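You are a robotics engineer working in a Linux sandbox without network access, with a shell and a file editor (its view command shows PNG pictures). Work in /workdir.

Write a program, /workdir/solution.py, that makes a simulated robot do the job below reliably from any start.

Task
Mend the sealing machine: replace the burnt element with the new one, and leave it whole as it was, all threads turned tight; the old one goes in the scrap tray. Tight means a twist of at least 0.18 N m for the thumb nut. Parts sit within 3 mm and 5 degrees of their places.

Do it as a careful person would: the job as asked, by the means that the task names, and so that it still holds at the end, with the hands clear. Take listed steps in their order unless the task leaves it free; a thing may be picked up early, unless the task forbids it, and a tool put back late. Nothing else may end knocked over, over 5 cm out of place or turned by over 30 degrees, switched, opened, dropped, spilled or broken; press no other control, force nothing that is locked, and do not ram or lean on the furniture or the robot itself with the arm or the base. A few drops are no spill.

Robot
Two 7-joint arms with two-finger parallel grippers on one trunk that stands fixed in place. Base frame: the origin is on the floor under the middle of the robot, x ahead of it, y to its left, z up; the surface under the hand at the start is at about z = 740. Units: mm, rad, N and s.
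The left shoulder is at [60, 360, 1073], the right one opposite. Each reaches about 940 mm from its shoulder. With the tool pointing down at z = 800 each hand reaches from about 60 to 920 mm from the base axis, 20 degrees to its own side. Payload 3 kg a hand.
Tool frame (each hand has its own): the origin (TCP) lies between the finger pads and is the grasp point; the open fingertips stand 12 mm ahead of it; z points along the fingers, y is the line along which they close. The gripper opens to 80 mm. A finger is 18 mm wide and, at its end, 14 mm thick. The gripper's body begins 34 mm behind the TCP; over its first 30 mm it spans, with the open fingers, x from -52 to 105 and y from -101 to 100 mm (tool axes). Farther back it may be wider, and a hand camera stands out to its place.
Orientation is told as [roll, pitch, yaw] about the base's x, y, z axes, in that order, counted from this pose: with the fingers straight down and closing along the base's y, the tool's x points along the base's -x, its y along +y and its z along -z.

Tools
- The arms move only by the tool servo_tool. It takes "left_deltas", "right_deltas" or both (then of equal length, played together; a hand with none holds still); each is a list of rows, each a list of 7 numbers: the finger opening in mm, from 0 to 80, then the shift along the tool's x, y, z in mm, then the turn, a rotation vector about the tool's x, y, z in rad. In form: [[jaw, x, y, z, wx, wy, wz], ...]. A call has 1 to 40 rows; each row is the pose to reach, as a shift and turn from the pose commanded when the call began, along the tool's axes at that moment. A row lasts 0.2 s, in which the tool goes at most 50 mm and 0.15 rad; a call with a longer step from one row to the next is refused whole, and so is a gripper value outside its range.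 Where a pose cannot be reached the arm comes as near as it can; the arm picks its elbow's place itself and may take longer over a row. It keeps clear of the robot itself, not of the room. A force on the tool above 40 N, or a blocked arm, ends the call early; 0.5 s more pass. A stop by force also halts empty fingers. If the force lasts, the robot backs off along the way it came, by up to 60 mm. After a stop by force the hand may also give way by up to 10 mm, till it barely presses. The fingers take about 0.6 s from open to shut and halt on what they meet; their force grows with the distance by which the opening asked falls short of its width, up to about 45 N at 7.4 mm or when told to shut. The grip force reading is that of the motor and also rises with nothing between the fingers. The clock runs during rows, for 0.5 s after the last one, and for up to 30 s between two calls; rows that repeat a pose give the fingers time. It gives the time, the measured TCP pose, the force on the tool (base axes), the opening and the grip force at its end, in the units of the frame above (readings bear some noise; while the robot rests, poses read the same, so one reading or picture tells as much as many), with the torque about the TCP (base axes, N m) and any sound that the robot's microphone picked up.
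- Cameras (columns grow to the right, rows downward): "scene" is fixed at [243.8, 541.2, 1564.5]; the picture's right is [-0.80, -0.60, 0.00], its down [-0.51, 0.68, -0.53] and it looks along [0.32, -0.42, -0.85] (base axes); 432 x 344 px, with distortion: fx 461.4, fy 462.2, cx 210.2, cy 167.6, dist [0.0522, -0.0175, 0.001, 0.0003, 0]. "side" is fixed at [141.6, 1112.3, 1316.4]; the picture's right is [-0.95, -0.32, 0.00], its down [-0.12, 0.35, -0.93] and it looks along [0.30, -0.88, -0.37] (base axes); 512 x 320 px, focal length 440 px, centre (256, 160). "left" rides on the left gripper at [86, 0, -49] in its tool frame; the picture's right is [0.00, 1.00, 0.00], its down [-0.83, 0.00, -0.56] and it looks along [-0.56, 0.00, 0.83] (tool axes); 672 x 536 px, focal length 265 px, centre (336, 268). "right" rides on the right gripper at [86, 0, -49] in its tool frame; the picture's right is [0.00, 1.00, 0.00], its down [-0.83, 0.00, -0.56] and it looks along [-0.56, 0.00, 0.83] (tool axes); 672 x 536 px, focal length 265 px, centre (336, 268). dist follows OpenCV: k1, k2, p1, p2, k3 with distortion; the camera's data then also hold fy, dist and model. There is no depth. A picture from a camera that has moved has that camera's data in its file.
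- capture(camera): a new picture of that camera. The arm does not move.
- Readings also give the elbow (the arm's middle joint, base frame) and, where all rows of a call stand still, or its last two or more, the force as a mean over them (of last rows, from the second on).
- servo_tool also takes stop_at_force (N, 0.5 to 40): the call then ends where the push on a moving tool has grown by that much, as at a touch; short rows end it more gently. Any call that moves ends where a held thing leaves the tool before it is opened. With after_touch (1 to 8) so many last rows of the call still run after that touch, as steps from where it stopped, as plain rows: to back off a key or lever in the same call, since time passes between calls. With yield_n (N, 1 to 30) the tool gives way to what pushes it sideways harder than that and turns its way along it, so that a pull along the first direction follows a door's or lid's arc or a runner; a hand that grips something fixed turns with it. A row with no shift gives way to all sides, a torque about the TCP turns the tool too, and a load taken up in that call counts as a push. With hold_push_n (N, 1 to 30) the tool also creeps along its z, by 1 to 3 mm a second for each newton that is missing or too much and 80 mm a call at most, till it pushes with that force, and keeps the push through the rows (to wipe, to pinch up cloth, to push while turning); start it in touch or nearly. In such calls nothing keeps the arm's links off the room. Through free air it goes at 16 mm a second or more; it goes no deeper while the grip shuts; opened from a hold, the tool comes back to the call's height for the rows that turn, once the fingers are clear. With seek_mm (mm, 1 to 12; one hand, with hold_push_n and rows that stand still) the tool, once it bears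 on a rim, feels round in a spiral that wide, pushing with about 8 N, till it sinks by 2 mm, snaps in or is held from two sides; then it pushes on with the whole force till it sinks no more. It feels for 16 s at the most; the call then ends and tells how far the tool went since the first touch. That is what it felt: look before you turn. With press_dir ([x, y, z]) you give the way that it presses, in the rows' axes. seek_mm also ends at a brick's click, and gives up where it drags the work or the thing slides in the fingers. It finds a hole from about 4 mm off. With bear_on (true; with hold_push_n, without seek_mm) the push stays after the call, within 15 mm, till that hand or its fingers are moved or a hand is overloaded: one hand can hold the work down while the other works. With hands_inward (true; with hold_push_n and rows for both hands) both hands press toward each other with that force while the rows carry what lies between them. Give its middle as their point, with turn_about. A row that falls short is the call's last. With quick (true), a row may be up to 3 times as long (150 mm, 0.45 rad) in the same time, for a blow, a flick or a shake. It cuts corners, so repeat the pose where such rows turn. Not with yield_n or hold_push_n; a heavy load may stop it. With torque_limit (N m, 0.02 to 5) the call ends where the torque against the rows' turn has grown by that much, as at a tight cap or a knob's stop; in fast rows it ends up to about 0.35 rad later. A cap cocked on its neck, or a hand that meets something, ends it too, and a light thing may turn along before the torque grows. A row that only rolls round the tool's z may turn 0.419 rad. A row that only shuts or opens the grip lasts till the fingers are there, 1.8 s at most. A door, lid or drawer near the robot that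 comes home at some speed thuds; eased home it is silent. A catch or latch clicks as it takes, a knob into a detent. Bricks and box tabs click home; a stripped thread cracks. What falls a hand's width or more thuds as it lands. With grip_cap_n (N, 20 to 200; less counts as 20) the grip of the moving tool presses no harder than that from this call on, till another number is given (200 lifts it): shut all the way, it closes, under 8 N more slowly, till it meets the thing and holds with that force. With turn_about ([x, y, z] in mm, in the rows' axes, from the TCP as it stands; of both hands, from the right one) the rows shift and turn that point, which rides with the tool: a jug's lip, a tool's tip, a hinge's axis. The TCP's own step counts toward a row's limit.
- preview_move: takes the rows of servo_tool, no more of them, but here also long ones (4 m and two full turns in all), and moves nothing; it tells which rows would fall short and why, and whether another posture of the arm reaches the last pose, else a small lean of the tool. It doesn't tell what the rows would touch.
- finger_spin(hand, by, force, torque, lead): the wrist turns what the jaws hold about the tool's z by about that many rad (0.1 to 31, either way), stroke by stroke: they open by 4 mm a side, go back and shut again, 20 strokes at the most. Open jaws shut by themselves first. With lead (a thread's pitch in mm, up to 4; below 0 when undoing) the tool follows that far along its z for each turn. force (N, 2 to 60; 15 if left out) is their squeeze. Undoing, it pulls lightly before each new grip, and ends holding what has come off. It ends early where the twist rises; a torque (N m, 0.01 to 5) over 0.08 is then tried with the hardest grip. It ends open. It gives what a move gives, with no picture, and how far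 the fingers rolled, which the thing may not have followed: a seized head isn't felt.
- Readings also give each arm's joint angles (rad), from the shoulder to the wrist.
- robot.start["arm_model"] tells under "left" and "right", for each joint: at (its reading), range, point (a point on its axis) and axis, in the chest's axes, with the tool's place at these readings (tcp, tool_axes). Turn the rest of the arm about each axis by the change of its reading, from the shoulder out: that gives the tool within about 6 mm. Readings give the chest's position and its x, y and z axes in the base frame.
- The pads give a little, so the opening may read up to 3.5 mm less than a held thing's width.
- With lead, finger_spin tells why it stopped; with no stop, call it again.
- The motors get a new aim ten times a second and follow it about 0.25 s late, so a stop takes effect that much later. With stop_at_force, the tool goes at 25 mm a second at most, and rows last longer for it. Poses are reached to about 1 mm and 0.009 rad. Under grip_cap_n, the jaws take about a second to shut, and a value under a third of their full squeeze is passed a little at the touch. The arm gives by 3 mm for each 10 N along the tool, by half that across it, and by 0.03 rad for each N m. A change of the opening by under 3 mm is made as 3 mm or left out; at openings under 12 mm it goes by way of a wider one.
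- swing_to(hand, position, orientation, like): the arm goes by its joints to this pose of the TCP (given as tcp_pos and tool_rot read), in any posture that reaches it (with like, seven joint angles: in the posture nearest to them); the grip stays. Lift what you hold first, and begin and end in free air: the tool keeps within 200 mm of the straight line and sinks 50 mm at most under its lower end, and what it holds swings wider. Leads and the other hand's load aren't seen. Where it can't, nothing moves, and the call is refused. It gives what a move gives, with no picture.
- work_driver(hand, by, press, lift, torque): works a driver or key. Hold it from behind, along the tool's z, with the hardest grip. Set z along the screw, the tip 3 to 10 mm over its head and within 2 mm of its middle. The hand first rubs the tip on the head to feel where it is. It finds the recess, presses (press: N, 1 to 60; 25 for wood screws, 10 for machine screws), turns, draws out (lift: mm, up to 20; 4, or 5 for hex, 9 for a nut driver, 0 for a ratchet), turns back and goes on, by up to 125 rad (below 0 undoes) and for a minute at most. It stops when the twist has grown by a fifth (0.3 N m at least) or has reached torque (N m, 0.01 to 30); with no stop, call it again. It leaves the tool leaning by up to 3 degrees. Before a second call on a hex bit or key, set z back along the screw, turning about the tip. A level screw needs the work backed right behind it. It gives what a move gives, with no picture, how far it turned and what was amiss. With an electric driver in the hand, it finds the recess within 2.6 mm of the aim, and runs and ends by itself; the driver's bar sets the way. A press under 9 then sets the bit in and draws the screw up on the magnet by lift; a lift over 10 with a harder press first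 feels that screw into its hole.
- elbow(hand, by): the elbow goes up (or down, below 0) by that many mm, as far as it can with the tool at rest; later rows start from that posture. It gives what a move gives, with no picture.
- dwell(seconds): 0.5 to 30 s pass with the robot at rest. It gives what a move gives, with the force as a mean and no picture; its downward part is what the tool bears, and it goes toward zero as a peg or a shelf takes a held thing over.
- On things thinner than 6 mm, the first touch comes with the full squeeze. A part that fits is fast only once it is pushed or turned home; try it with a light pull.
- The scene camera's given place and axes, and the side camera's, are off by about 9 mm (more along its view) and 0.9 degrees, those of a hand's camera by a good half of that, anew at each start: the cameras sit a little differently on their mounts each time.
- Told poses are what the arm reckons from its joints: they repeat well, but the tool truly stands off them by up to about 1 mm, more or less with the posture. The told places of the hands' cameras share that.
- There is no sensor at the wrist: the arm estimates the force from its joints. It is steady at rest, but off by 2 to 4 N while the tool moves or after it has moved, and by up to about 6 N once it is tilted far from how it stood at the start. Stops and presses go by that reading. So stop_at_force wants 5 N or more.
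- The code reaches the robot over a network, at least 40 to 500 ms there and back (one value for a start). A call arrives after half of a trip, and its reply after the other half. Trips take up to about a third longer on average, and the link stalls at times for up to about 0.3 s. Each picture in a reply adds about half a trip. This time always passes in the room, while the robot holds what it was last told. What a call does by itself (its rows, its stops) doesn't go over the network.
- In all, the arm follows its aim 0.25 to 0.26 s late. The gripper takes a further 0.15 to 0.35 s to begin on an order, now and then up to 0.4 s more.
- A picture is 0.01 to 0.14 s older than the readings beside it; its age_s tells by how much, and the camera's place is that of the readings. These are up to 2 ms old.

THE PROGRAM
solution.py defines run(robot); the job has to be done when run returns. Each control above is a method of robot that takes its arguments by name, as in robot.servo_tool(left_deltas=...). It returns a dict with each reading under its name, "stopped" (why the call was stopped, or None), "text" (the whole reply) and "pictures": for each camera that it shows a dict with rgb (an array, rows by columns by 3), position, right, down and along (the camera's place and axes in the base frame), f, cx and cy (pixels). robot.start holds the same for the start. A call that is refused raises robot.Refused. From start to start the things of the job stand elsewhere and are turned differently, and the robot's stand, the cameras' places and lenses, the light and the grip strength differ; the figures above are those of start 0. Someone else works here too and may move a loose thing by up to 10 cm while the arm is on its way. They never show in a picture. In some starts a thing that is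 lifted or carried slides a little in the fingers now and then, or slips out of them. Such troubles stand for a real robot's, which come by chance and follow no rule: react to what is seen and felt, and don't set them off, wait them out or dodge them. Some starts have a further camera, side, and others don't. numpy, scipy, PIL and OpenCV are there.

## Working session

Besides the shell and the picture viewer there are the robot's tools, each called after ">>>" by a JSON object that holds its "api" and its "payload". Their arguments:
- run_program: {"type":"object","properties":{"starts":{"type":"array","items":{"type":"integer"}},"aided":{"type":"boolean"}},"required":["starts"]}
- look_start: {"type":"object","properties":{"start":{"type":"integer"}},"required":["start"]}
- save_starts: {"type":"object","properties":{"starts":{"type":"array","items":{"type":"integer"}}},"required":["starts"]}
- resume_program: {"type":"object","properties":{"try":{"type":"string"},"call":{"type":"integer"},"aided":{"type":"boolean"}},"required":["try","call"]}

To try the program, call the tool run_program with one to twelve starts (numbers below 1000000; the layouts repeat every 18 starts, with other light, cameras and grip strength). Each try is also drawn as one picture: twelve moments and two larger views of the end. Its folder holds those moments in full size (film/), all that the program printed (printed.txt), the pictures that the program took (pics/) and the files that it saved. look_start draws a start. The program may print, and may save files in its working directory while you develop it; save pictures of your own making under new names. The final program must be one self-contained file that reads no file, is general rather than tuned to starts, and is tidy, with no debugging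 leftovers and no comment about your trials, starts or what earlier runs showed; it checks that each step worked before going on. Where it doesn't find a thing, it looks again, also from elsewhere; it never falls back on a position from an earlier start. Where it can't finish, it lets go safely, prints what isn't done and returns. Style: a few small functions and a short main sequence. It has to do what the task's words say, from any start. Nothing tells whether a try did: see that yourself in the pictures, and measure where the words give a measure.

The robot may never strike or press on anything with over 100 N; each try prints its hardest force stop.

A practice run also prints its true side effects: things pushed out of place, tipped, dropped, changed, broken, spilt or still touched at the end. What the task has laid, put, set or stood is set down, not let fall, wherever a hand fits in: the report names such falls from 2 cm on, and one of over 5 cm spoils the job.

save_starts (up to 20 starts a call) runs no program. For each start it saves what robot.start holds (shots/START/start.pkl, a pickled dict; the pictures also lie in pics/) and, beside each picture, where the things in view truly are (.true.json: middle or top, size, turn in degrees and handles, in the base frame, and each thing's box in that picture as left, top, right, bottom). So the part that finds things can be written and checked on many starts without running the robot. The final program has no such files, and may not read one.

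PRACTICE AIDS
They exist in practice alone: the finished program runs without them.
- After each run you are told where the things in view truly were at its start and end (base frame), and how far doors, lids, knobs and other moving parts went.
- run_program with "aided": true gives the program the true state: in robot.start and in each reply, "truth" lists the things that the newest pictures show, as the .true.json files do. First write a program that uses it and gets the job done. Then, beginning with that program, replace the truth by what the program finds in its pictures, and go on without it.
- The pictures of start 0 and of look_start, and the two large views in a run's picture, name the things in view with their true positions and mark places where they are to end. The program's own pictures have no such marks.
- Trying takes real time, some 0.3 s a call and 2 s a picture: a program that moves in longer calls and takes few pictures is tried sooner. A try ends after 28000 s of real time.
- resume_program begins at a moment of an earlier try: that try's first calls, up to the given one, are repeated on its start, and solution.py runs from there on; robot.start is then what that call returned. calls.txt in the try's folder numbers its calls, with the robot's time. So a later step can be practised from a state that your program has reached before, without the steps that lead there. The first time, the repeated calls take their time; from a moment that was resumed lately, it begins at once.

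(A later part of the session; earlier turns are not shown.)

```bash
cd /workdir; cat src/3_*; cat src/4_*
```

```text
# ---------------------------------------------------------------- pictures

CELL = 3
GRID = np.mgrid[150:990:CELL, -780:870:CELL, 0:1.0][..., 0].transpose(1, 2, 0)


def told_pose(picture):
    matrix = pose(*picture["position"])
    axes = np.c_[picture["right"], picture["down"], picture["along"]]
    matrix[:3, :3] = Rotation.from_matrix(axes).as_matrix()
    return matrix


class View:
    """One picture of a hand's camera."""

    def __init__(self, picture, hand):
        self.rgb, self.hand = picture["rgb"], hand
        self.focal, self.centre = picture["f"], np.array([picture["cx"], picture["cy"]])
        self.told = told_pose(picture)
        self.gripper = hand.pose, fingers(hand.width)
        shade = cv2.GaussianBlur(12 * np.sqrt(self.rgb.astype("f4") + 4), (0, 0), 0.7)
        self.slopes = [cv2.Sobel(shade, -1, *d) / 8 for d in ((1, 0), (0, 1))]

    @property
    def camera(self):
        return self.told @ self.hand.mount

    def project(self, points):
        """Pixels of points in the base frame, their depths, and whether they are in the picture."""
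        local = apply(inv(self.camera), points)
        depth = np.maximum(local[..., 2], 1)
        pixels = self.centre + self.focal * local[..., :2] / depth[..., None]
        inside = (depth > 15) & (np.abs(pixels - self.centre) < self.centre - 3).all(-1)
        return pixels, depth, inside

    def hidden(self, points, bodies):
        """Which points lie behind the gripper or behind bodies, a list of (pose, solids)."""
        hidden = np.zeros(len(points), bool)
        for place, solids in [self.gripper, *bodies]:
            local, eye = apply(inv(place), points), apply(inv(place), self.camera[:3, 3])
            for solid in solids:
                hidden[~hidden] = solid.hides(local[~hidden], eye)
        return hidden

    def colours(self, points, bodies=()):
        """Colours a, b and log brightness at a grid of points, and which of these are seen."""
        pixels, _, seen = self.project(points)
        seen[seen] = ~self.hidden(points[seen], bodies)
        red, green, blue = np.log(sample(cv2.blur(self.rgb, (2, 2)), pixels + 0.5) + 3.0).transpose(2, 0, 1)
        return red - green - self.hand.cast[0], blue - green - self.hand.cast[1], green, seen

    def outline(self, bodies, others):
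        """Points every few pixels along the visible edges of bodies, and the edges' directions."""
        eye = self.camera[:3, 3]
        ends = np.vstack([apply(place, solid.edges(apply(inv(place), eye)))
                          for place, solids in bodies for solid in solids])
        counts = np.ceil(norm(ends[:, 1] - ends[:, 0], axis=1) / 0.7).astype(int)
        steps = np.repeat((ends[:, 1] - ends[:, 0]) / counts[:, None], counts, axis=0)
        number = np.arange(len(steps)) - np.repeat(np.cumsum(counts) - counts, counts)
        points = np.repeat(ends[:, 0], counts, axis=0) + (number[:, None] + 0.5) * steps
        pixels, _, inside = self.project(points)
        run = np.cumsum(norm(self.project(points + steps)[0] - pixels, axis=1) * inside)
        keep = np.diff(run // 4, prepend=0) > 0
        keep[keep] = ~self.hidden(points[keep], [*bodies, *others])
        return points[keep], steps[keep]

    def probe(self, origin, points, steps, reach):
        """Edge strength across the outline, reach pixels both ways in steps of a half, and the
        pixels by which each outline point moves for each coordinate of the pose origin."""
        pixels, depth, _ = self.project(points)
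        plane = np.cross(points - self.camera[:3, 3], steps)
        plane /= norm(plane @ self.camera[:3, :2], axis=1, keepdims=True) + 1e-9
        across = plane @ self.camera[:3, :2]
        shift = plane @ origin[:3, :3] * (self.focal / depth)[:, None]
        motion = np.c_[shift, np.cross(apply(inv(origin), points), shift)[:, ::-1]]
        line = pixels[:, None] + np.arange(-2 * reach, 2 * reach + 1)[:, None] / 2 * across[:, None]
        along = across[:, None, ::-1] * [1, -1]
        gx, gy = [sum(sample(slope, line + k * along) for k in (-1.2, 0, 1.2)) / 3
                  for slope in self.slopes]
        nx, ny = across.T[..., None, None]
        strength = norm(gx * nx + gy * ny, axis=2) - 0.7 * norm(gy * nx - gx * ny, axis=2)
        return ndimage.white_tophat(np.maximum(strength, 0), (1, 15)), motion


def sample(image, pixels):
    return cv2.remap(image, pixels.astype("f4"), None, cv2.INTER_CUBIC)


def best_guess(strength, motion, spread):
    """The change of pose within spread that lays the most of the outline on edges."""
    middle = strength.shape[1] // 2
    blur = np.median(norm(motion * spread, axis=1)) / 6
    merit = ndimage.gaussian_filter1d(strength / (strength + 6), max(blur, 0.8), axis=1)
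    scaled = motion * (spread + 1e-6)
    leverage = (scaled @ inv(scaled.T @ scaled + 10 * np.eye(6)) * scaled).sum(1)
    leverage = np.minimum(leverage, 8 * leverage.mean())
    some = RANDOM.choice(len(motion), 400, p=leverage / leverage.sum())
    guesses = RANDOM.uniform(-1, 1, (2500, 6)) * spread
    index = np.clip(2 * motion[some] @ guesses.T + middle + 0.5, 0, 2 * middle).astype(int)
    return guesses[np.take_along_axis(merit[some], index, 1).sum(0).argmax()]


def nearest_edges(strength):
    """For each outline point, the offset in pixels of the likeliest edge, and trust in it."""
    offsets = (np.arange(strength.shape[1]) - strength.shape[1] // 2)[1:-1] / 2
    left, top, right = strength[:, :-2], strength[:, 1:-1], strength[:, 2:]
    peaks = np.where((top > left) & (top >= right), top, 0)
    best = np.arange(len(top)), (np.sqrt(peaks) * np.exp(-(offsets / 2.5) ** 2)).argmax(1)
    fine = (left - right)[best] / np.minimum((left - 2 * top + right)[best], -1e-6) / 4
    return offsets[best[1]] + np.clip(fine, -0.5, 0.5), np.clip((peaks[best] - 0.7) / 3, 0, 1)


def adjustment(strength, motion, spread, drift, width):
    """The small change of pose that lays the outline on the edges within about width pixels, and
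    how well each point then lies on one. drift is the change that was made before."""
    offsets, trust = nearest_edges(strength)
    change = np.zeros(6)
    for _ in range(6):
        weight = trust / (1 + ((offsets - motion @ change) / width) ** 2) ** 2 / 4
        change = np.linalg.solve(motion.T * weight @ motion + np.diag(spread ** -2),
                                 motion.T @ (weight * offsets) - drift / spread ** 2)
    return change, trust * np.exp(-(offsets - motion @ change) ** 4)


def fit(views, guess, pieces, spread, others=()):
    """Refine the pose of pieces, a list of (offset, solids), that is known to within spread.

    Returns the pose, and the share of the outline that lies on edges.
    """
    spread, place = np.array(spread, float), guess
    for reach, scale in (36, 1), (20, 0.5), (30, np.eye(6)[0]), (10, 0.2), (4, 1.5), (4, 0.8), (4, 0.5):
        bodies = [(place @ offset, solids) for offset, solids in pieces]
        outlines = [(view, *view.outline(bodies, others)) for view in views]
        probes = [view.probe(place, points, steps, reach) for view, points, steps in outlines if len(points) > 11]
        if not probes:
            return guess, 0
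        strength, motion = map(np.vstack, zip(*probes))
        if reach > 4:
            change = best_guess(strength, motion, spread * scale)
        else:
            change, hits = adjustment(strength, motion, spread, coords(inv(guess) @ place), scale)
        place = place @ pose(*change)
    say = motion[:, :2] ** 2 + 0.015 * (motion[:, :2] ** 2).mean()
    in_sight = len(hits) / sum(len(view.outline(bodies, [])[0]) for view in views)
    return place, np.sqrt(np.prod(hits @ say / say.sum(0))) * min(1, 2.5 * in_sight)


def candidates(view, thing, height, count=3):
    """Rough poses at this height, not too far from its last, with patches of the thing's colour and size."""
    middle, half = (thing.low + thing.high)[:2] / 2, (thing.high - thing.low)[:2] / 2
    patches = np.ones(GRID.shape[:2], "f4")
    bottom, top = np.percentile(max(thing.solids, key=lambda s: s.volume).ends[..., 2], [0, 100])
    for z in (bottom, top) if top - bottom > 20 else (top,):
        a, b, light, seen = view.colours(GRID + [0, 0, height + z])
        contrast = ndimage.white_tophat(light, 17) - ndimage.black_tophat(light, 17)
        mask = ndimage.binary_closing(thing.colour(a, b, contrast) & seen, iterations=int(half[1] / 5))
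        patches *= ndimage.binary_fill_holes(mask)
    steps = np.arange(-int(norm(half) / CELL) - 5, int(norm(half) / CELL) + 6) * CELL
    stencil = np.dstack([*np.meshgrid(steps, steps, indexing="ij"), np.zeros((len(steps),) * 2)])
    yaws = np.arange(0, np.pi, 0.05) if thing.symmetry < 3 else [0]
    scores = []
    for yaw in yaws:
        beyond = (np.abs(apply(pose(yaw=-yaw), stencil)[..., :2]) - half).max(-1)
        inner, rim = beyond < 0, (beyond >= 0) & (beyond < 12)
        scores.append(cv2.filter2D(patches, -1, (inner / inner.sum() - rim / rim.sum()).astype("f4")))
    score, turn = np.max(scores, 0), np.argmax(scores, 0)
    if thing.offset is not None:
        score[norm(GRID[..., :2] - thing.pose[:2, 3], axis=2) > 230] = 0
    for _ in range(count):
        cell = np.unravel_index(score.argmax(), score.shape)
        if score[cell] < 0.2:
            return
        for flip in (0, np.pi) if thing.symmetry == 1 else (0,):
            yield pose(*GRID[cell][:2], height, yaws[turn[cell]] - flip) @ pose(*-middle)
        score[norm(GRID - GRID[cell], axis=2) < 30] = 0



# ---------------------------------------------------------------- hands

CARRY, HIGH = 900, 1000
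TO_TOOL = np.array([-1, 1, -1, -1, 1, -1])
WRIST = pose(z=230)
STROKE = 1.1


class Hand:
    """One arm with its gripper and camera.

    mount is the camera's true pose against its told one, cast the table's colour in it.
    """

    def __init__(self, robot, name, side):
        self.robot, self.name, self.side = robot, name, side
        self.home, self.front = pose(386, 340 * side, 1110), np.array([430, 25 + 275 * side, CARRY])
        self.jaw, self.mount, self.cast = 80, np.eye(4), np.zeros(2)
        self.read(robot.start)
        self.bracket = inv(self.pose) @ told_pose(robot.start["pictures"][name])

    def read(self, reply):
        self.pose = pose(*reply[self.name + "_tcp_pos"], *reply[self.name + "_tool_rot"][::-1])
        self.width = reply[self.name + "_width"]
        self.joints = np.array(reply[self.name + "_joint angles"])

    def look(self):
        picture = self.robot.capture(camera=self.name)["pictures"][self.name]
        self.pose = told_pose(picture) @ inv(self.bracket)
        return View(picture, self)

    def posture(self, poses):
        """Distance from the shoulder, the yaw that suits the wrist best, and the turn from that."""
        x, y = poses[..., 0, 3] - 60, poses[..., 1, 3] - 360 * self.side
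        easy = np.arctan2(y, x) - self.side * np.pi / 4
        return np.hypot(x, y), easy, wrap(np.arctan2(poses[..., 1, 0], poses[..., 0, 0]) - easy)

    def slack(self, poses):
        """How far, roughly in mm, poses lie within the arm's range."""
        (reach, _, turn), lean = self.posture(poses @ WRIST), norm(poses[..., 2, :2], axis=-1)
        return np.min([240 - np.abs(reach - 540), 100 * (2.75 - np.abs(turn) - 2 * lean),
                       25 * (2.4 + self.side * turn)], 0)

    def strain(self, poses):
        """How much too far poses lean toward the shoulder, which stretches the wrist out straight."""
        _, easy, _ = self.posture(poses)
        outward = easy + self.side * np.pi / 4
        return np.maximum(-0.15 - poses[..., 0, 2] * np.cos(outward) - poses[..., 1, 2] * np.sin(outward), 0)

    def unwound(self, place):
        """The coordinates of a pose, with the yaw as the wrist has to count it."""
        values, (_, easy, turn) = coords(place), self.posture(place)
        values[3] = easy + (turn if place is self.pose else np.clip(turn, -2.8, 2.8))
        return values

    def play(self, steps, jaws=None, **options):
        """Go through poses that are counted from the present one. Tells why it stopped, if so."""
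        jaws = jaws or [self.jaw] * len(steps)
        shifts = [np.r_[s[:3, 3], Rotation.from_matrix(s[:3, :3]).as_rotvec()] for s in steps]
        options[self.name + "_deltas"] = np.c_[jaws, shifts * TO_TOOL].tolist()
        reply = self.robot.servo_tool(**options)
        self.jaw = jaws[-1]
        self.read(reply)
        if "left the tool" in str(reply["stopped"]):
            self.read(self.robot.dwell(seconds=1))
            raise Trouble(f"a part slipped out of the {self.name} hand")
        return reply["stopped"]

    def path(self, goal, pace):
        """Poses on the straight way to goal, pace mm apart."""
        start, end = self.unwound(self.pose), self.unwound(goal)
        count = int(min(37, max(norm((end - start)[:3]) / pace, norm((end - start)[3:]) / 0.135))) + 1
        return np.array([pose(*values) for values in np.linspace(start, end, count + 1)[1:]])

    def move(self, goal, pace=45, **stops):
        """Go straight to goal, by pace mm a row. Only a move with stops may end short of it."""
        path = inv(self.pose) @ self.path(goal, pace)
        stopped = self.play([*path, path[-1], path[-1]], **stops)
        if not stops and (stopped or norm((self.pose - goal)[:3, 3]) > 15):
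            raise Trouble(f"the {self.name} hand did not get through")
        if goal[2, 3] > CARRY - 5 and abs(self.joints[2]) > 0.22:
            self.swing(self.pose)
        return stopped

    def swing(self, goal):
        """Go to goal by the joints and with the elbow upright, if the arm can.

        On straight ways the elbow drifts out sideways, most of all close to the trunk.
        """
        (_, easy, turn), values = self.posture(goal), coords(goal).tolist()
        like = self.joints * [0, 1, 0, 1, 0, 1, 0]
        like[[0, 6]] = np.array([-easy, turn]) * self.side - np.pi / 4
        try:
            self.read(self.robot.swing_to(hand=self.name, position=values[:3],
                                          orientation=values[:2:-1], like=like.tolist()))
        except self.robot.Refused:
            return False
        return True

    def rise(self, by, pace=15, **stops):
        return self.move(pose(z=by) @ self.pose, pace, **stops)

    def travel(self, goal):
        """Go to a goal in free air. Low ways that are long or turn much lead by the front."""
        if self.pose[2, 3] < CARRY - 15:
            self.rise(CARRY - self.pose[2, 3])
        start, end = self.unwound(self.pose), self.unwound(goal)
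        far = norm((end - start)[:2]) > 160 or abs(end[3] - start[3]) > 0.7
        detour = [pose(*self.front, *values[3:]) for values in (start, end) if far and values[2] < HIGH]
        for place in *detour, goal:
            if max(self.pose[2, 3], place[2, 3]) < HIGH or not self.swing(place):
                self.move(place)

    def settle(self, goal, span):
        """Correct place and yaw, till points span mm ahead and behind lie as close as they can."""
        for tolerance in np.arange(0.35, 1.3, 0.08):
            x, y, _, yaw = coords(inv(level(self.pose)) @ level(goal))[:4]
            if np.hypot(x, abs(y) + abs(yaw) * span) < tolerance:
                return
            self.move(level(self.pose) @ pose(x, y, 0, yaw) @ inv(level(self.pose)) @ self.pose)

    def feel_in(self):
        """Press down lightly and feel round, till what is held sinks into its place."""
        self.play([np.eye(4)] * 2, hold_push_n=8, seek_mm=3)

    def wiggle_down(self, depth):
        """Go down slowly while turning a little to and fro."""
        shares = np.r_[np.linspace(0, 1, 37), 1, 1]
        poses = [pose(z=-depth * s) @ self.pose @ pose(yaw=0.018 * np.sin(6 * np.pi * s)) for s in shares]
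        self.play(inv(self.pose) @ poses, stop_at_force=12)

    def grip(self, opening, squeeze=200):
        self.play([np.eye(4)] * 2, [opening] * 2, grip_cap_n=squeeze)

    def twirl(self, middle, turns, width):
        """Turn a nut anticlockwise, in short strokes to both sides of the pose middle."""
        strokes, sweep = round(abs(turns) * 2 * np.pi / STROKE), np.sign(turns) * STROKE
        stroke = [pose(yaw=-sweep * k / 3) for k in (0, 1, 2, 3, 3, 2, 1, 0)]
        self.grip(width + 8)
        self.move(middle @ pose(yaw=sweep / 2))
        self.settle(middle @ pose(yaw=sweep / 2), 0)
        for done in range(0, strokes, 5):
            count = min(5, strokes - done)
            if self.play(stroke * count, ([width + 8] * 4 + [0] * 4) * count, grip_cap_n=200):
                raise Trouble("the fingers were stopped at the nut")
            if abs(self.width - width) > 4:
                raise Trouble("the nut is not between the fingers")

    def wrench(self, torque):
        """Give a nut a last short turn and let go. Tells whether the twist rose to torque."""
        reply = self.robot.finger_spin(hand=self.name, by=0.7, force=45, torque=torque, lead=1)
        self.read(reply)
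        self.jaw = self.width
        return "twist" in str(reply["stopped"])
```

```bash
cd /workdir; cat src/5_*; cat src/6_*
```

```text
# ---------------------------------------------------------------- the table

def table_colour(view):
    a, b, _, seen = view.colours(GRID + [0, 0, TABLE])
    middle = seen & (np.abs(GRID[..., :2] - [600, 0]) < [150, 550]).all(-1)
    return view.hand.cast + [np.median(a[middle]), np.median(b[middle])]


def clearance(blocked, poses, low, high):
    """For each pose, how far a rectangle in its frame keeps from the blocked cells of the GRID."""
    distance = ndimage.distance_transform_edt(~blocked) - ndimage.distance_transform_edt(blocked)
    sides = [np.linspace(low[k], high[k], int((high[k] - low[k]) / 12) + 2) for k in (0, 1)]
    points = poses[:, :2] @ np.array(list(product(*sides, [0], [1]))).T
    cells = (points.transpose(1, 0, 2) - GRID[0, 0, :2, None, None]) / CELL
    return CELL * ndimage.map_coordinates(distance, cells, order=0).min(1)


class Chart:
    """Where a view shows the table bare, and where it shows something unknown standing."""

    def __init__(self, view, things):
        a, b, light, seen = view.colours(GRID + [0, 0, TABLE])
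        tint = np.hypot(cv2.blur(a, (3, 3)), cv2.blur(b, (3, 3)))
        plain = seen & (tint < 0.08) & (ndimage.gaussian_gradient_magnitude(light, 1) < 0.04)
        areas, _ = ndimage.label(ndimage.binary_opening(plain, iterations=2))
        self.bare = areas == np.bincount(areas[areas > 0]).argmax()
        self.things, self.tried = things, []
        boxes = [(t.pose, [block(*np.c_[t.low - 25, t.high + 25])]) for t in things]
        known = seen & view.hidden((GRID + [0, 0, TABLE]).reshape(-1, 3), boxes).reshape(seen.shape)
        ahead = self.bare & (np.abs(GRID[..., 1] - view.hand.front[1]) < 100)
        self.edge = np.percentile(GRID[ahead if ahead.any() else self.bare][:, 0], 0.5)
        unknown = ~self.bare & ~known & (GRID[..., 0] > self.edge + 20)
        self.unknown = ndimage.binary_opening(unknown, iterations=3)

    def room(self, hand, poses):
        """How much room the gripper, its camera and the wrist have in each of these poses."""
        tall, lowest = self.unknown.copy(), poses[0, 2, 3] + 29 - 100 * norm(poses[0, 2, :2])
        for thing in self.things:
            if thing.carrier is not hand and thing.pose[2, 3] + thing.high[2] > lowest:
                tall |= thing.covers(GRID)
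        return np.min([clearance(tall, poses @ pose(z=50), (-33, -101), (52, 101)),
                       clearance(tall, poses @ pose(z=50), (-105, -25), (-33, 25)),
                       clearance(self.unknown, poses @ WRIST, (-33, -55), (52, 55)),
                       hand.slack(poses)], 0)

    def headroom(self, poses, opening):
        """How far the gripper stays above all else in each of these poses."""
        tops = [thing.relief(GRID) for thing in self.things if not getattr(thing, "astray", False)]
        relief = ndimage.grey_dilation(np.max([*tops, TABLE + 60 * self.unknown], 0), 2)
        points = poses[:, :3, :3] @ underside(opening).T + poses[:, :3, 3:]
        cells = (points[:, :2].transpose(1, 0, 2) - GRID[0, 0, :2, None, None]) / CELL
        return (points[:, 2] - ndimage.map_coordinates(relief, cells, order=0, cval=TABLE)).min(1)

    def lets_through(self, part, poses):
        """Whether the hand can carry part through these poses, high above the known things."""
        return min(self.room(part.hand, poses).min(),
                   clearance(self.unknown, poses @ part.offset, part.low, part.high).min()) > 20

    def free_grip(self, part):
        """A pose and an opening with which the hand gets at part, however that lies."""
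        hand, middle, choices = part.hand, pose(z=part.grip[2, 3]), []
        turns = part.turns() if part.symmetry > 1 else [np.eye(4), HALF_TURN]
        for turn, x in product(turns, np.unique(np.linspace(-1, 1, 5) * part.leeway)):
            spot = part.pose @ turn @ pose(x) @ middle
            *place, pitch, roll = coords(spot)
            tilts = np.sign(roll) * np.unique(np.minimum(abs(roll), [0, 0.12, 0.25, 0.4, 0.5, 0.6]))
            for lean, tilt, lift in product((0, 0.3, -0.3, 0.55, -0.55), tilts, (0, 2, 4, 7)):
                cost = abs(x) / 20 + 8 * abs(lean) + 30 * abs(roll - tilt) + abs(lift - 8 * abs(roll))
                if lift < part.high[2] - part.grip[2, 3] + 9:
                    choices.append((cost, pose(*place, pitch + lean, tilt) @ pose(z=lift)))
        costs, poses = map(np.array, zip(*choices))
        costs += np.abs(hand.posture(poses)[2]) + 20 * hand.strain(poses) + 1000 * (hand.slack(poses) < -40)
        openings = part.width + np.array([20, 12, 6])
        costs = np.array([costs - opening / 3 + 1000 * (self.headroom(poses, opening) < 0.5)
                          - self.headroom(poses, opening + 10).clip(-2, 0) for opening in openings])
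        if costs.min() > 500:
            raise Trouble(f"the fingers cannot get at the {part.name}")
        width, best = np.unravel_index(costs.argmin(), costs.shape)
        return poses[best], openings[width]

    def free_place(self, part):
        """A pose on the bare table at which part can be laid down and picked up again."""
        hand, taken = part.hand, ~self.bare
        for thing in self.things:
            taken |= thing.covers(GRID) & (thing is not part)
        draws = RANDOM.uniform([250, 120, TABLE, -np.pi], [820, 760, TABLE, np.pi], (15000, 4))
        places = np.array([pose(*draw) for draw in draws * [1, hand.side, 1, 1]])
        grips, holds = places @ part.grip, places @ part.hold()
        on_the_way = grips.copy()
        on_the_way[:, :3, 3] = 0.7 * grips[:, :3, 3] + 0.3 * hand.front + [0, 0, CARRY]
        room = np.min([self.room(hand, poses) for poses in (grips, holds, on_the_way, places @ part.stand)]
                      + [clearance(taken, places, part.low, part.high) - 10], 0)
        way = norm(places[:, :2, 3] - hand.front[:2], axis=1)
        turn = np.abs(hand.posture(places)[2]) + norm((places - part.pose)[:, :2, 0], axis=1)
        again = sum(norm((places - place)[:, :2, 3], axis=1) < 50 for place in self.tried)
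        cost = 0.04 * way + 2 * turn + 200 * hand.strain(holds) + 10 * again
        if room.max() < -8:
            raise Trouble(f"there is no room for the {part.name}")
        self.tried.append(places[np.argmax(np.clip(room, None, 28) + 4 * np.clip(room, None, 0) - cost)])
        return self.tried[-1]


# ---------------------------------------------------------------- the job

BED = 798
THREAD = 6
TIGHT = 0.25
FAINT, SEEN, SURE = 0.3, 0.42, 0.6
ROUGHLY = [20, 20, 10, 0.08, 0.015, 0.015]
LYING = [20, 12, 2, 0.08, 0.015, 0.015]
FALLEN = [12, 10, 10, 0.08, 0.13, 0.3]
CLOSELY = [3, 3, 0.5, 0.02, 0.003, 0.003]
ACROSS = [0.1, 3, 0.5, 0.02, 0.003, 0.003]
FINELY = [0.8, 1.5, 0.5, 0.01, 0.003, 0.003]
PERCHED = [4, 4, 6, 0.03, 0.06, 0.02]
HELD = [1.5, 0.6, 1, 0.006, 0.012, 0.006]
SLID = [8, 1, 5, 0.01, 0.1, 0.01]
ASKEW = [6, 3, 5, 0.02, 0.2, 0.3]


def persist(action, *arguments, tries=10):
    """Call action, and again when it meets with trouble."""
    for left in reversed(range(tries)):
        try:
            return action(*arguments)
        except Trouble as trouble:
            if not left:
                raise
            print(f"Trying again: {trouble}.")


class Bench:
    """The two hands, and all that is known of the things before them."""

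    def __init__(self, robot):
        self.hands = left, right = Hand(robot, "left", 1), Hand(robot, "right", -1)
        self.machine = Thing("machine", MACHINE, "blue", BED, symmetry=1)
        self.tray = Thing("scrap tray", TRAY, "red")
        self.rest = Thing("spares rest", [block(110, 25, (0, 16))], "orange")
        self.arm = Part("press arm", ARM, "blue and black", right, pose(z=13, yaw=np.pi), 30,
                        pose(-5, 0, 25), 32, leeway=15, step=-80, symmetry=1)
        self.nuts = [Part("thumb nut", NUT, "brass", hand, pose(x, 0, 5 + THREAD, yaw), 10,
                          pose(z=14.5), 24.6, leeway=0, thread=THREAD, step=40, symmetry=8)
                     for hand, x, yaw in ((right, 117, np.pi), (left, -117, 0))]
        self.frame = Part("clamp frame", FRAME, "steel", left, pose(z=2), 19, pose(-28, 0, 14), 47.6)
        self.cover = Part("tape cover", COVER, "orange", left, pose(), 12, pose(z=16), 20.7, squeeze=20)
        self.old = Part("burnt element", ELEMENT, "dark", right, HALF_TURN, 14, pose(z=14.5), 13.3,
                        squeeze=20)
        self.new = Part("new element", ELEMENT, "white", left, pose(), 14, pose(-12, 0, 14.5), 13.3,
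                        squeeze=20, height=TABLE + 16)
        self.parts = [self.arm, *self.nuts, self.frame, self.cover, self.old, self.new]
        for part in self.parts[:-1]:
            part.carrier, part.offset = self.machine, part.home
        self.chart = None

    def known(self):
        return [t for t in (self.machine, self.tray, self.rest, *self.parts) if t.offset is not None]

    def borne_by(self, carrier):
        return [part for part in self.parts if part.carrier is carrier]

    def pieces(self, thing):
        """Offsets and solids of thing and of the parts that it bears."""
        return [(np.eye(4), thing.solids)] + [(part.offset, part.solids) for part in self.borne_by(thing)]

    # ------------------------------------------------------------ finding things

    def bodies(self, but):
        return [(thing.pose, thing.solids) for thing in self.known() if but not in (thing, thing.carrier)]

    def match(self, views, thing, guess, spread):
        """Fit thing to views. The machine is fitted with its parts first, and then by itself."""
        pieces, others, least = self.pieces(thing), self.bodies(but=thing), 0
        if thing is self.machine:
            guess, least = fit(views, guess, pieces, spread, others)
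            others, spread = others + [(guess @ offset, solids) for offset, solids in pieces[1:]], FINELY
        place, quality = fit(views, guess, pieces[:1], spread, others)
        return place, 0 if self.mistaken(views, thing, place) else max(quality, least)

    def mistaken(self, views, thing, place):
        """Whether it is the thing's twin that lies at place, or the press arm shows its red underside."""
        for view in views if thing is self.arm else ():
            *colours, seen = view.colours(apply(place, ARM_BACK), [(place, ARM)])
            if np.mean(seen & COLOURS["red"](*colours)) > 0.4:
                return True
        return any(solids is thing.solids and norm((place - where)[:3, 3]) < 10
                   for where, solids in self.bodies(but=thing))

    def likely(self, thing, place):
        """Whether a free-standing thing can have got to place."""
        if thing.offset is None:
            return True
        if thing is self.machine:
            return place[:, 0] @ thing.pose[:, 0] > 0
        return not any(other.covers(place[:3, 3]) for other in (self.machine, self.tray) if other is not thing)

    def sunk(self, part, place):
        """Whether a part on the machine would lie deeper at place than it can."""
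        return part.carrier is self.machine and place[2, 3] < BED + part.home[2, 3] - 2

    def spot(self, view, thing):
        """Look for a free-standing thing where it was, and then all over the picture."""
        matches = [] if thing.offset is None else [self.match([view], thing, thing.pose, CLOSELY)]
        if not matches or matches[0][1] < SURE:
            heights = {thing.height, TABLE} if thing is self.new else {thing.height}
            guesses = [guess for height in heights for guess in candidates(view, thing, height)]
            matches += [self.match([view], thing, guess, ROUGHLY if thing is self.machine else LYING)
                        for guess in guesses + [place for place, _ in matches]]
        for place, quality in sorted(matches, key=itemgetter(1), reverse=True):
            if quality > SEEN and self.likely(thing, place):
                thing.put(level(place, BED) if thing is self.machine else thing.nearest(place, thing.pose))
                return True
        return False

    def spot_fallen(self, views, part):
        """Look for a part that may lie on other things, or lean on them, or have rolled over."""
        middle, matches = pose(z=part.high[2] / 2), []
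        guesses = [guess for view, height in product(views, (TABLE, TABLE + 22, TABLE + 44, BED + 9))
                   for guess in candidates(view, part, height, 2)]
        for pitch, roll in (0, 0), (0.22, 0), (-0.22, 0), (0, 0.4), (0, -0.4), (0, 0.8), (0, -0.8):
            lean = middle @ pose(pitch=pitch, roll=roll) @ inv(middle)
            matches += [self.match(views, part, guess @ lean, FALLEN) for guess in [part.pose, *guesses]]
            place, quality = max(matches, key=itemgetter(1))
            if quality > SURE + 0.1:
                break
        if quality > SEEN:
            part.put(self.match(views, part, place, CLOSELY)[0])
        return quality > SEEN

    def refine(self, view, thing, spread, wider=None, guesses=()):
        """Measure a thing's pose. If in doubt, try other guesses too, with a wider spread."""
        place, quality = self.match([view], thing, thing.pose, spread)
        for guess in guesses if quality < SURE else ():
            rival, merit = self.match([view], thing, guess, wider)
            if merit - 0.1 > quality and not self.sunk(thing, rival):
                place, quality = rival, merit - 0.1
        if thing is self.machine and quality > FAINT:
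            thing.put(level(place, BED))
        elif quality > SEEN:
            thing.put(place, thing.carrier)
        else:
            return False
        return True

    def measure(self, view, thing, spread=CLOSELY):
        if not self.refine(view, thing, spread, PERCHED, [thing.pose] * (thing is not self.machine)):
            raise Trouble(f"the {thing.name} is not where it was")

    def inspect(self, part, spread):
        """Measure how part lies in the fingers: it may have slid or swung in them."""
        view = part.hand.look()
        swings = [part.hand.pose @ pose(pitch=0.15 * k) @ part.offset for k in range(-3, 4)]
        self.refine(view, part, HELD, spread, swings)

    def search(self, hand, thing):
        """Look for thing from high up, from one place after another."""
        lookouts = [hand.home, pose(386, 120 * hand.side, 1110), pose(560, 300 * hand.side, 1080),
                    pose(520, 120 * hand.side, 1080, -0.6 * hand.side)]
        for lookout in lookouts[1:] + lookouts[:1] if thing is self.machine else lookouts:
            hand.travel(lookout)
            view = hand.look()
            if self.spot(view, thing):
                return view
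        raise Trouble(f"the {thing.name} is not to be seen")

    def locate(self, hand, thing, stand):
        """Find thing from close by. stand is where the hand looks from, in the thing's frame."""
        for _ in range(4):
            expected = thing.pose
            hand.travel(level(expected @ stand, CARRY))
            view = hand.look()
            if not self.spot(view, thing):
                self.search(hand, thing)
            elif thing.apart(expected, thing.pose) < 25:
                self.measure(view, thing)
                return view
        raise Trouble(f"the {thing.name} is not seen clearly")

    def find(self, part):
        """Find a loose part. Unless it is seen to lie upright, it counts as astray."""
        part.astray = True
        self.locate(part.hand, part, part.stand)
        part.astray = False

    def find_seat(self, part):
        return self.locate(part.hand, self.machine, part.seat @ part.stand)

    def calibrate(self, hand):
        """Find how the camera truly sits, from views of the machine from opposite sides."""
        machine, marks = self.machine, [[117, 0, 0], [-117, 0, 0], [0, 60, 0], [0, -60, 0]]
        views = [self.search(hand, machine)]
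        for x, yaw in (-120 * hand.side, np.pi / 2), (0, np.pi / 2), (0, -np.pi / 2):
            hand.move(machine.pose @ pose(x, 0, 127, yaw))
            views.append(hand.look())
            if not self.spot(views[-1], machine):
                raise Trouble("the machine is not where it was")

        def mismatch(values):
            mount, place = pose(*values[:6]), machine.pose @ pose(*values[6:8], 0, values[8])
            gaps = [weight * apply(view.told @ mount @ sight - place, marks).ravel()
                    for view, sight, weight in zip(views, sights, (0.3, 1, 1, 1))]
            return np.r_[np.concatenate(gaps), values[:6] / [20, 20, 20, 0.03, 0.03, 0.03]]

        for spread in ROUGHLY, [2, 2, 2, 0.01, 0.005, 0.005]:
            sights = [inv(v.camera) @ fit([v], machine.pose, self.pieces(machine), spread)[0] for v in views]
            result = least_squares(mismatch, np.zeros(9), x_scale="jac")
            hand.mount = pose(*result.x[:6])
            machine.put(machine.pose @ pose(*result.x[6:8], 0, result.x[8]))
        if np.abs(result.fun[:-6]).max() > 1.5:
            hand.mount = np.eye(4)
            raise Trouble("the views of the machine do not agree")

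    def survey(self):
        self.withdraw()
        for hand, thing in zip(self.hands, (self.new, self.tray)):
            view = hand.look()
            hand.cast = table_colour(view)
            hand.front[0] = np.clip(Chart(view, []).edge + 110, 420, 560)
            persist(self.calibrate, hand)
            self.search(hand, thing)
            hand.travel(hand.home)
        self.rest.put(level(self.new.pose, TABLE))

    # ------------------------------------------------------------ handling parts

    def withdraw(self):
        """Take the hands that bear no part out of the way, and open them."""
        for hand in self.hands:
            if any(map(self.holds, self.borne_by(hand))):
                continue
            if hand.jaw < hand.width - 2:
                hand.grip(hand.width + 8)
            if norm(hand.pose - hand.home) > 10:
                hand.travel(hand.home)
            if hand.jaw < 80:
                hand.grip(80)

    def holds(self, part):
        """Whether part is in the fingers. One that has slipped out is to be sought below them."""
        if part.carrier is part.hand and part.hand.width < 5:
            self.lose(part)
        return part.carrier is part.hand

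    def lose(self, part):
        part.put(level(part.pose, TABLE))
        part.astray = True

    def grasp_pose(self, part):
        """The hand's pose on a part. A nut is always gripped at the height of its thread's end."""
        grasp = part.pose @ part.grip
        if part.carrier is self.machine:
            return level(grasp, max(grasp[2, 3], BED + (part.seat @ part.grip)[2, 3]))
        return level(grasp)

    def approach(self, hand, grasp, opening):
        """Bring the open fingers to just above grasp."""
        above = grasp @ pose(z=max(38, BED + 24 - grasp[2, 3]))
        hand.jaw = opening
        hand.move(level(above, max(above[2, 3], CARRY - 20)))
        hand.move(above, 20)

    def reach_for(self, part):
        """Bring the open fingers round a part. From close by, the press arm's hinge is out of sight."""
        hand, spread = part.hand, ACROSS if part is self.arm else CLOSELY
        if part.carrier is self.machine:
            view = self.find_seat(part)
            if not self.refine(view, part, CLOSELY, PERCHED, [part.pose]):
                self.lose(part)
                raise Trouble(f"the {part.name} is not in its place")
        else:
            places = part.pose @ part.turns()
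            room = np.minimum(self.chart.room(hand, places @ part.stand), 20)
            part.put(places[(room + 15 * (np.arange(len(room)) == 0)).argmax()])
            self.find(part)
        self.approach(hand, self.grasp_pose(part), part.width + 20)
        self.measure(hand.look(), part, spread)
        hand.move(self.grasp_pose(part), 3, stop_at_force=8)
        self.measure(hand.look(), part, spread)
        miss = (hand.pose - self.grasp_pose(part))[:3, 3]
        if max(norm(miss[:2]), miss[2]) > 4:
            part.astray = part.carrier is None
            raise Trouble(f"the fingers did not get round the {part.name}")
        hand.settle(self.grasp_pose(part), 40)

    def lift(self, part, offset):
        """Raise a part that has been gripped, and that lies at offset in the fingers."""
        hand = part.hand
        if not -5 < hand.width - part.width < (10 if part.astray else 3) or hand.rise(3, 1, stop_at_force=18):
            hand.grip(hand.width + 12)
            part.astray = part.carrier is None
            raise Trouble(f"the {part.name} does not come up")
        if part.carrier is None and part.pose[2, 3] < TABLE + 8:
            self.chart.bare |= part.covers(GRID, 30) & ~self.chart.unknown
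        part.put(part.nearest(hand.pose @ offset, hand.pose), hand)
        hand.rise(part.entry, 3)
        hand.rise(CARRY - hand.pose[2, 3], 25)

    def take(self, part):
        if part.astray:
            return self.retrieve(part)
        self.reach_for(part)
        if part in self.nuts and part.carrier is self.machine:
            self.unscrew(part)
        else:
            part.hand.grip(0, part.squeeze)
        x, _, z = (inv(part.hand.pose) @ part.pose)[:3, 3]
        self.lift(part, inv(part.grip) if part in self.nuts else pose(x, 0, z))

    def look_round(self, part):
        """Find a part that has gone astray, from three sides of where it is thought to be."""
        hand, (x, y), views = part.hand, part.pose[:2, 3], []
        for yaw in hand.posture(part.pose)[1] + hand.side * np.pi / 4 + np.array([-1, 0, 1]):
            stands = np.array([pose(x, y, CARRY + 50, yaw) @ pose(-back) for back in (20, 60, 100)])
            hand.travel(stands[np.minimum(self.chart.room(hand, stands), 20).argmax()])
            views.append(hand.look())
        if not self.spot_fallen(views, part):
            self.search(hand, part)
            raise Trouble(f"the {part.name} was not near by")
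        seat = self.machine.pose @ part.seat
        if part.apart(seat, part.nearest(part.pose, seat)) < 7:
            part.put(part.nearest(part.pose, seat), self.machine)

    def retrieve(self, part):
        """Pick up a part that has gone astray, in whatever way the fingers get at it."""
        hand, (grasp, opening) = part.hand, self.chart.free_grip(part)
        hand.travel(level(grasp, CARRY))
        self.approach(hand, grasp, opening)
        hand.move(grasp, 3, stop_at_force=8)
        if norm((hand.pose - grasp)[:3, 3]) > 8:
            raise Trouble(f"the fingers did not get round the {part.name}")
        hand.grip(0, part.squeeze)
        self.lift(part, inv(grasp) @ part.pose)
        self.inspect(part, ASKEW)

    def bring(self, part, place, carrier):
        """Carry part to just above place."""
        hand, above = part.hand, place @ part.hold()
        above[2, 3] = CARRY
        (hand.move if self.chart.lets_through(part, hand.path(above, 30)) else hand.travel)(above)
        for height in part.entry + 8, part.entry + 2:
            self.inspect(part, SLID)
            if carrier and norm(coords(part.offset)[4:]) > 0.11:
                raise Trouble(f"the {part.name} has swung in the fingers")
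            if hand.move(pose(z=height) @ place @ part.hold(), 5, stop_at_force=10):
                raise Trouble(f"something is in the way of the {part.name}")

    def lower(self, part, place):
        """Lower part till it touches. Tells how far from the height of place it then is."""
        hand, goal = part.hand, place @ part.hold()
        hand.settle(goal, part.high[0])
        hand.rise((goal - hand.pose)[2, 3] - 8, 1, stop_at_force=6)
        return abs(hand.pose - goal)[2, 3]

    def insert(self, part, place):
        """Lower part into its seat, feeling for the way in. Tells whether it got there."""
        hand, goal = part.hand, place @ part.hold()
        if part is self.arm:
            hand.move(pose(z=27) @ goal, 2, stop_at_force=10)
            hand.settle(goal, part.high[0])
            hand.wiggle_down((hand.pose - goal)[2, 3] - 17)
            return self.lower(part, place) < 6.5
        gap = self.lower(part, place)
        for _ in range(2):
            if gap > 2.5:
                hand.feel_in()
                gap = abs(hand.pose - goal)[2, 3]
        return gap < 3.5

    def set_down(self, part, place, carrier=None):
        """Carry part to place, lower it till it rests there, and let go."""
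        hand = part.hand
        self.bring(part, place, carrier)
        if carrier is None:
            self.lower(part, place)
        if carrier and not self.insert(part, place) or not self.holds(part):
            hand.rise(part.entry, 4)
            raise Trouble(f"the {part.name} does not go down")
        hand.grip(hand.width + 10, part.squeeze)
        rolled = abs(coords(part.pose)[5]) > 0.35
        part.put(place, carrier)
        part.astray = rolled
        if part in self.nuts and carrier:
            self.run_down(part)
        hand.move(hand.pose @ pose(z=30), 10)

    def unscrew(self, nut):
        """Turn a nut till a light pull lifts it. It stays in the fingers."""
        hand, middle = nut.hand, self.grasp_pose(nut)
        turns = np.clip((nut.seat - nut.offset)[2, 3], 0, THREAD) + 0.4
        for _ in range(10):
            hand.twirl(middle, turns, nut.width)
            before = hand.pose
            hand.rise(3, 1, stop_at_force=12)
            if (hand.pose - before)[2, 3] > 1.6:
                return
            turns = 0.7
        raise Trouble("a thumb nut does not come off")

    def run_down(self, nut):
        """Screw a nut down till it all but bears: tightened alone, it would tip the frame up."""
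        nut.hand.twirl(self.grasp_pose(nut), 0.5 - THREAD, nut.width)
        nut.hand.grip(nut.width + 8)
        nut.offset = nut.home

    def check_seat(self, view, part):
        self.measure(view, part)
        if part.apart(part.home, part.offset) > 2.8:
            raise Trouble(f"the {part.name} does not sit right")
        part.offset = part.home

    # ------------------------------------------------------------ the steps

    def prepare(self, part):
        """Clear the bench of both hands, chart the table, and find part if it has gone astray."""
        self.withdraw()
        view = part.hand.look()
        self.chart = Chart(view, self.known())
        if part.astray:
            self.look_round(part)
            self.chart = Chart(view, self.known())

    def park(self, part):
        """Lay part on the table, where it is easy to pick up again."""
        if not self.holds(part):
            self.prepare(part)
            self.take(part)
        self.set_down(part, self.chart.free_place(part))
        if part.astray:
            raise Trouble(f"the {part.name} may not be upright yet")
        self.find(part)

    def in_tray(self, part):
        ends = apply(part.pose, [part.low, part.high])
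        return self.tray.covers(ends).all() and ends[:, 2].max() < TABLE + 24

    def scrap(self, part):
        hand, tray = part.hand, self.tray
        spots = np.array([turn @ pose(x, 0, 4) for x in (0, 12, -12) for turn in tray.turns()])

        def room(grip):
            return np.minimum(self.chart.room(hand, tray.pose @ spots @ grip), 30)

        if not self.holds(part):
            self.prepare(part)
            if self.in_tray(part):
                return
            if not part.astray:
                part.grip = max((pose(x, 0, 14.5) for x in (0, 30, -30, 65)), key=lambda g: room(g).max())
            self.take(part)
        grip = inv(part.offset)
        self.locate(hand, tray, spots[room(grip).argmax()] @ grip)
        self.set_down(part, level(tray.pose, TABLE) @ spots[room(grip).argmax()])
        part.astray = True
        self.measure(self.locate(hand, tray, inv(tray.pose) @ hand.pose), part)
        if not self.in_tray(part):
            raise Trouble(f"the {part.name} is not in the tray")

    def refit(self, part):
        if self.holds(part) or part.astray:
            self.park(part)
        self.prepare(part)
        self.find_seat(part)
        self.take(part)
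        self.set_down(part, self.machine.pose @ part.seat, self.machine)
        self.check_seat(self.find_seat(part), part)

    def tighten(self, nut):
        if nut.carrier is not self.machine or (nut.offset - nut.home)[2, 3] > 2.8:
            self.refit(nut)
        self.withdraw()
        self.reach_for(nut)
        hand, middle = nut.hand, self.grasp_pose(nut)
        for _ in range(8):
            hand.twirl(middle, -0.5, nut.width)
            hand.grip(nut.width + 8)
            hand.move(middle @ pose(yaw=0.4))
            if hand.wrench(TIGHT):
                hand.move(middle)
                nut.offset = level(nut.offset, nut.home[2, 3])
                return self.check_seat(hand.look(), nut)
        raise Trouble("a thumb nut does not get tight")

    def finish(self):
        """Put down whatever is still in the fingers, and take the hands away."""
        for part in filter(self.holds, self.parts):
            persist(self.park, part, tries=3)
        self.withdraw()


def run(robot):
    bench = Bench(robot)
    fittings = [bench.arm, *bench.nuts, bench.frame, bench.cover]
    steps = [(bench.park, part) for part in fittings] + [(bench.scrap, bench.old)]
    steps += [(bench.refit, part) for part in [bench.new, *fittings[:0:-1]]]
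    steps += [(bench.tighten, nut) for nut in bench.nuts] + [(bench.refit, bench.arm)]
    try:
        bench.survey()
        while steps:
            persist(*steps[0])
            steps.pop(0)
    except (Trouble, robot.Refused) as trouble:
        print(f"Stopped: {trouble}. Not done:", ", ".join(f"{s.__name__} the {p.name}" for s, p in steps))
    try:
        bench.finish()
    except (Trouble, robot.Refused) as trouble:
        print(f"The hands are not clear: {trouble}.")
```

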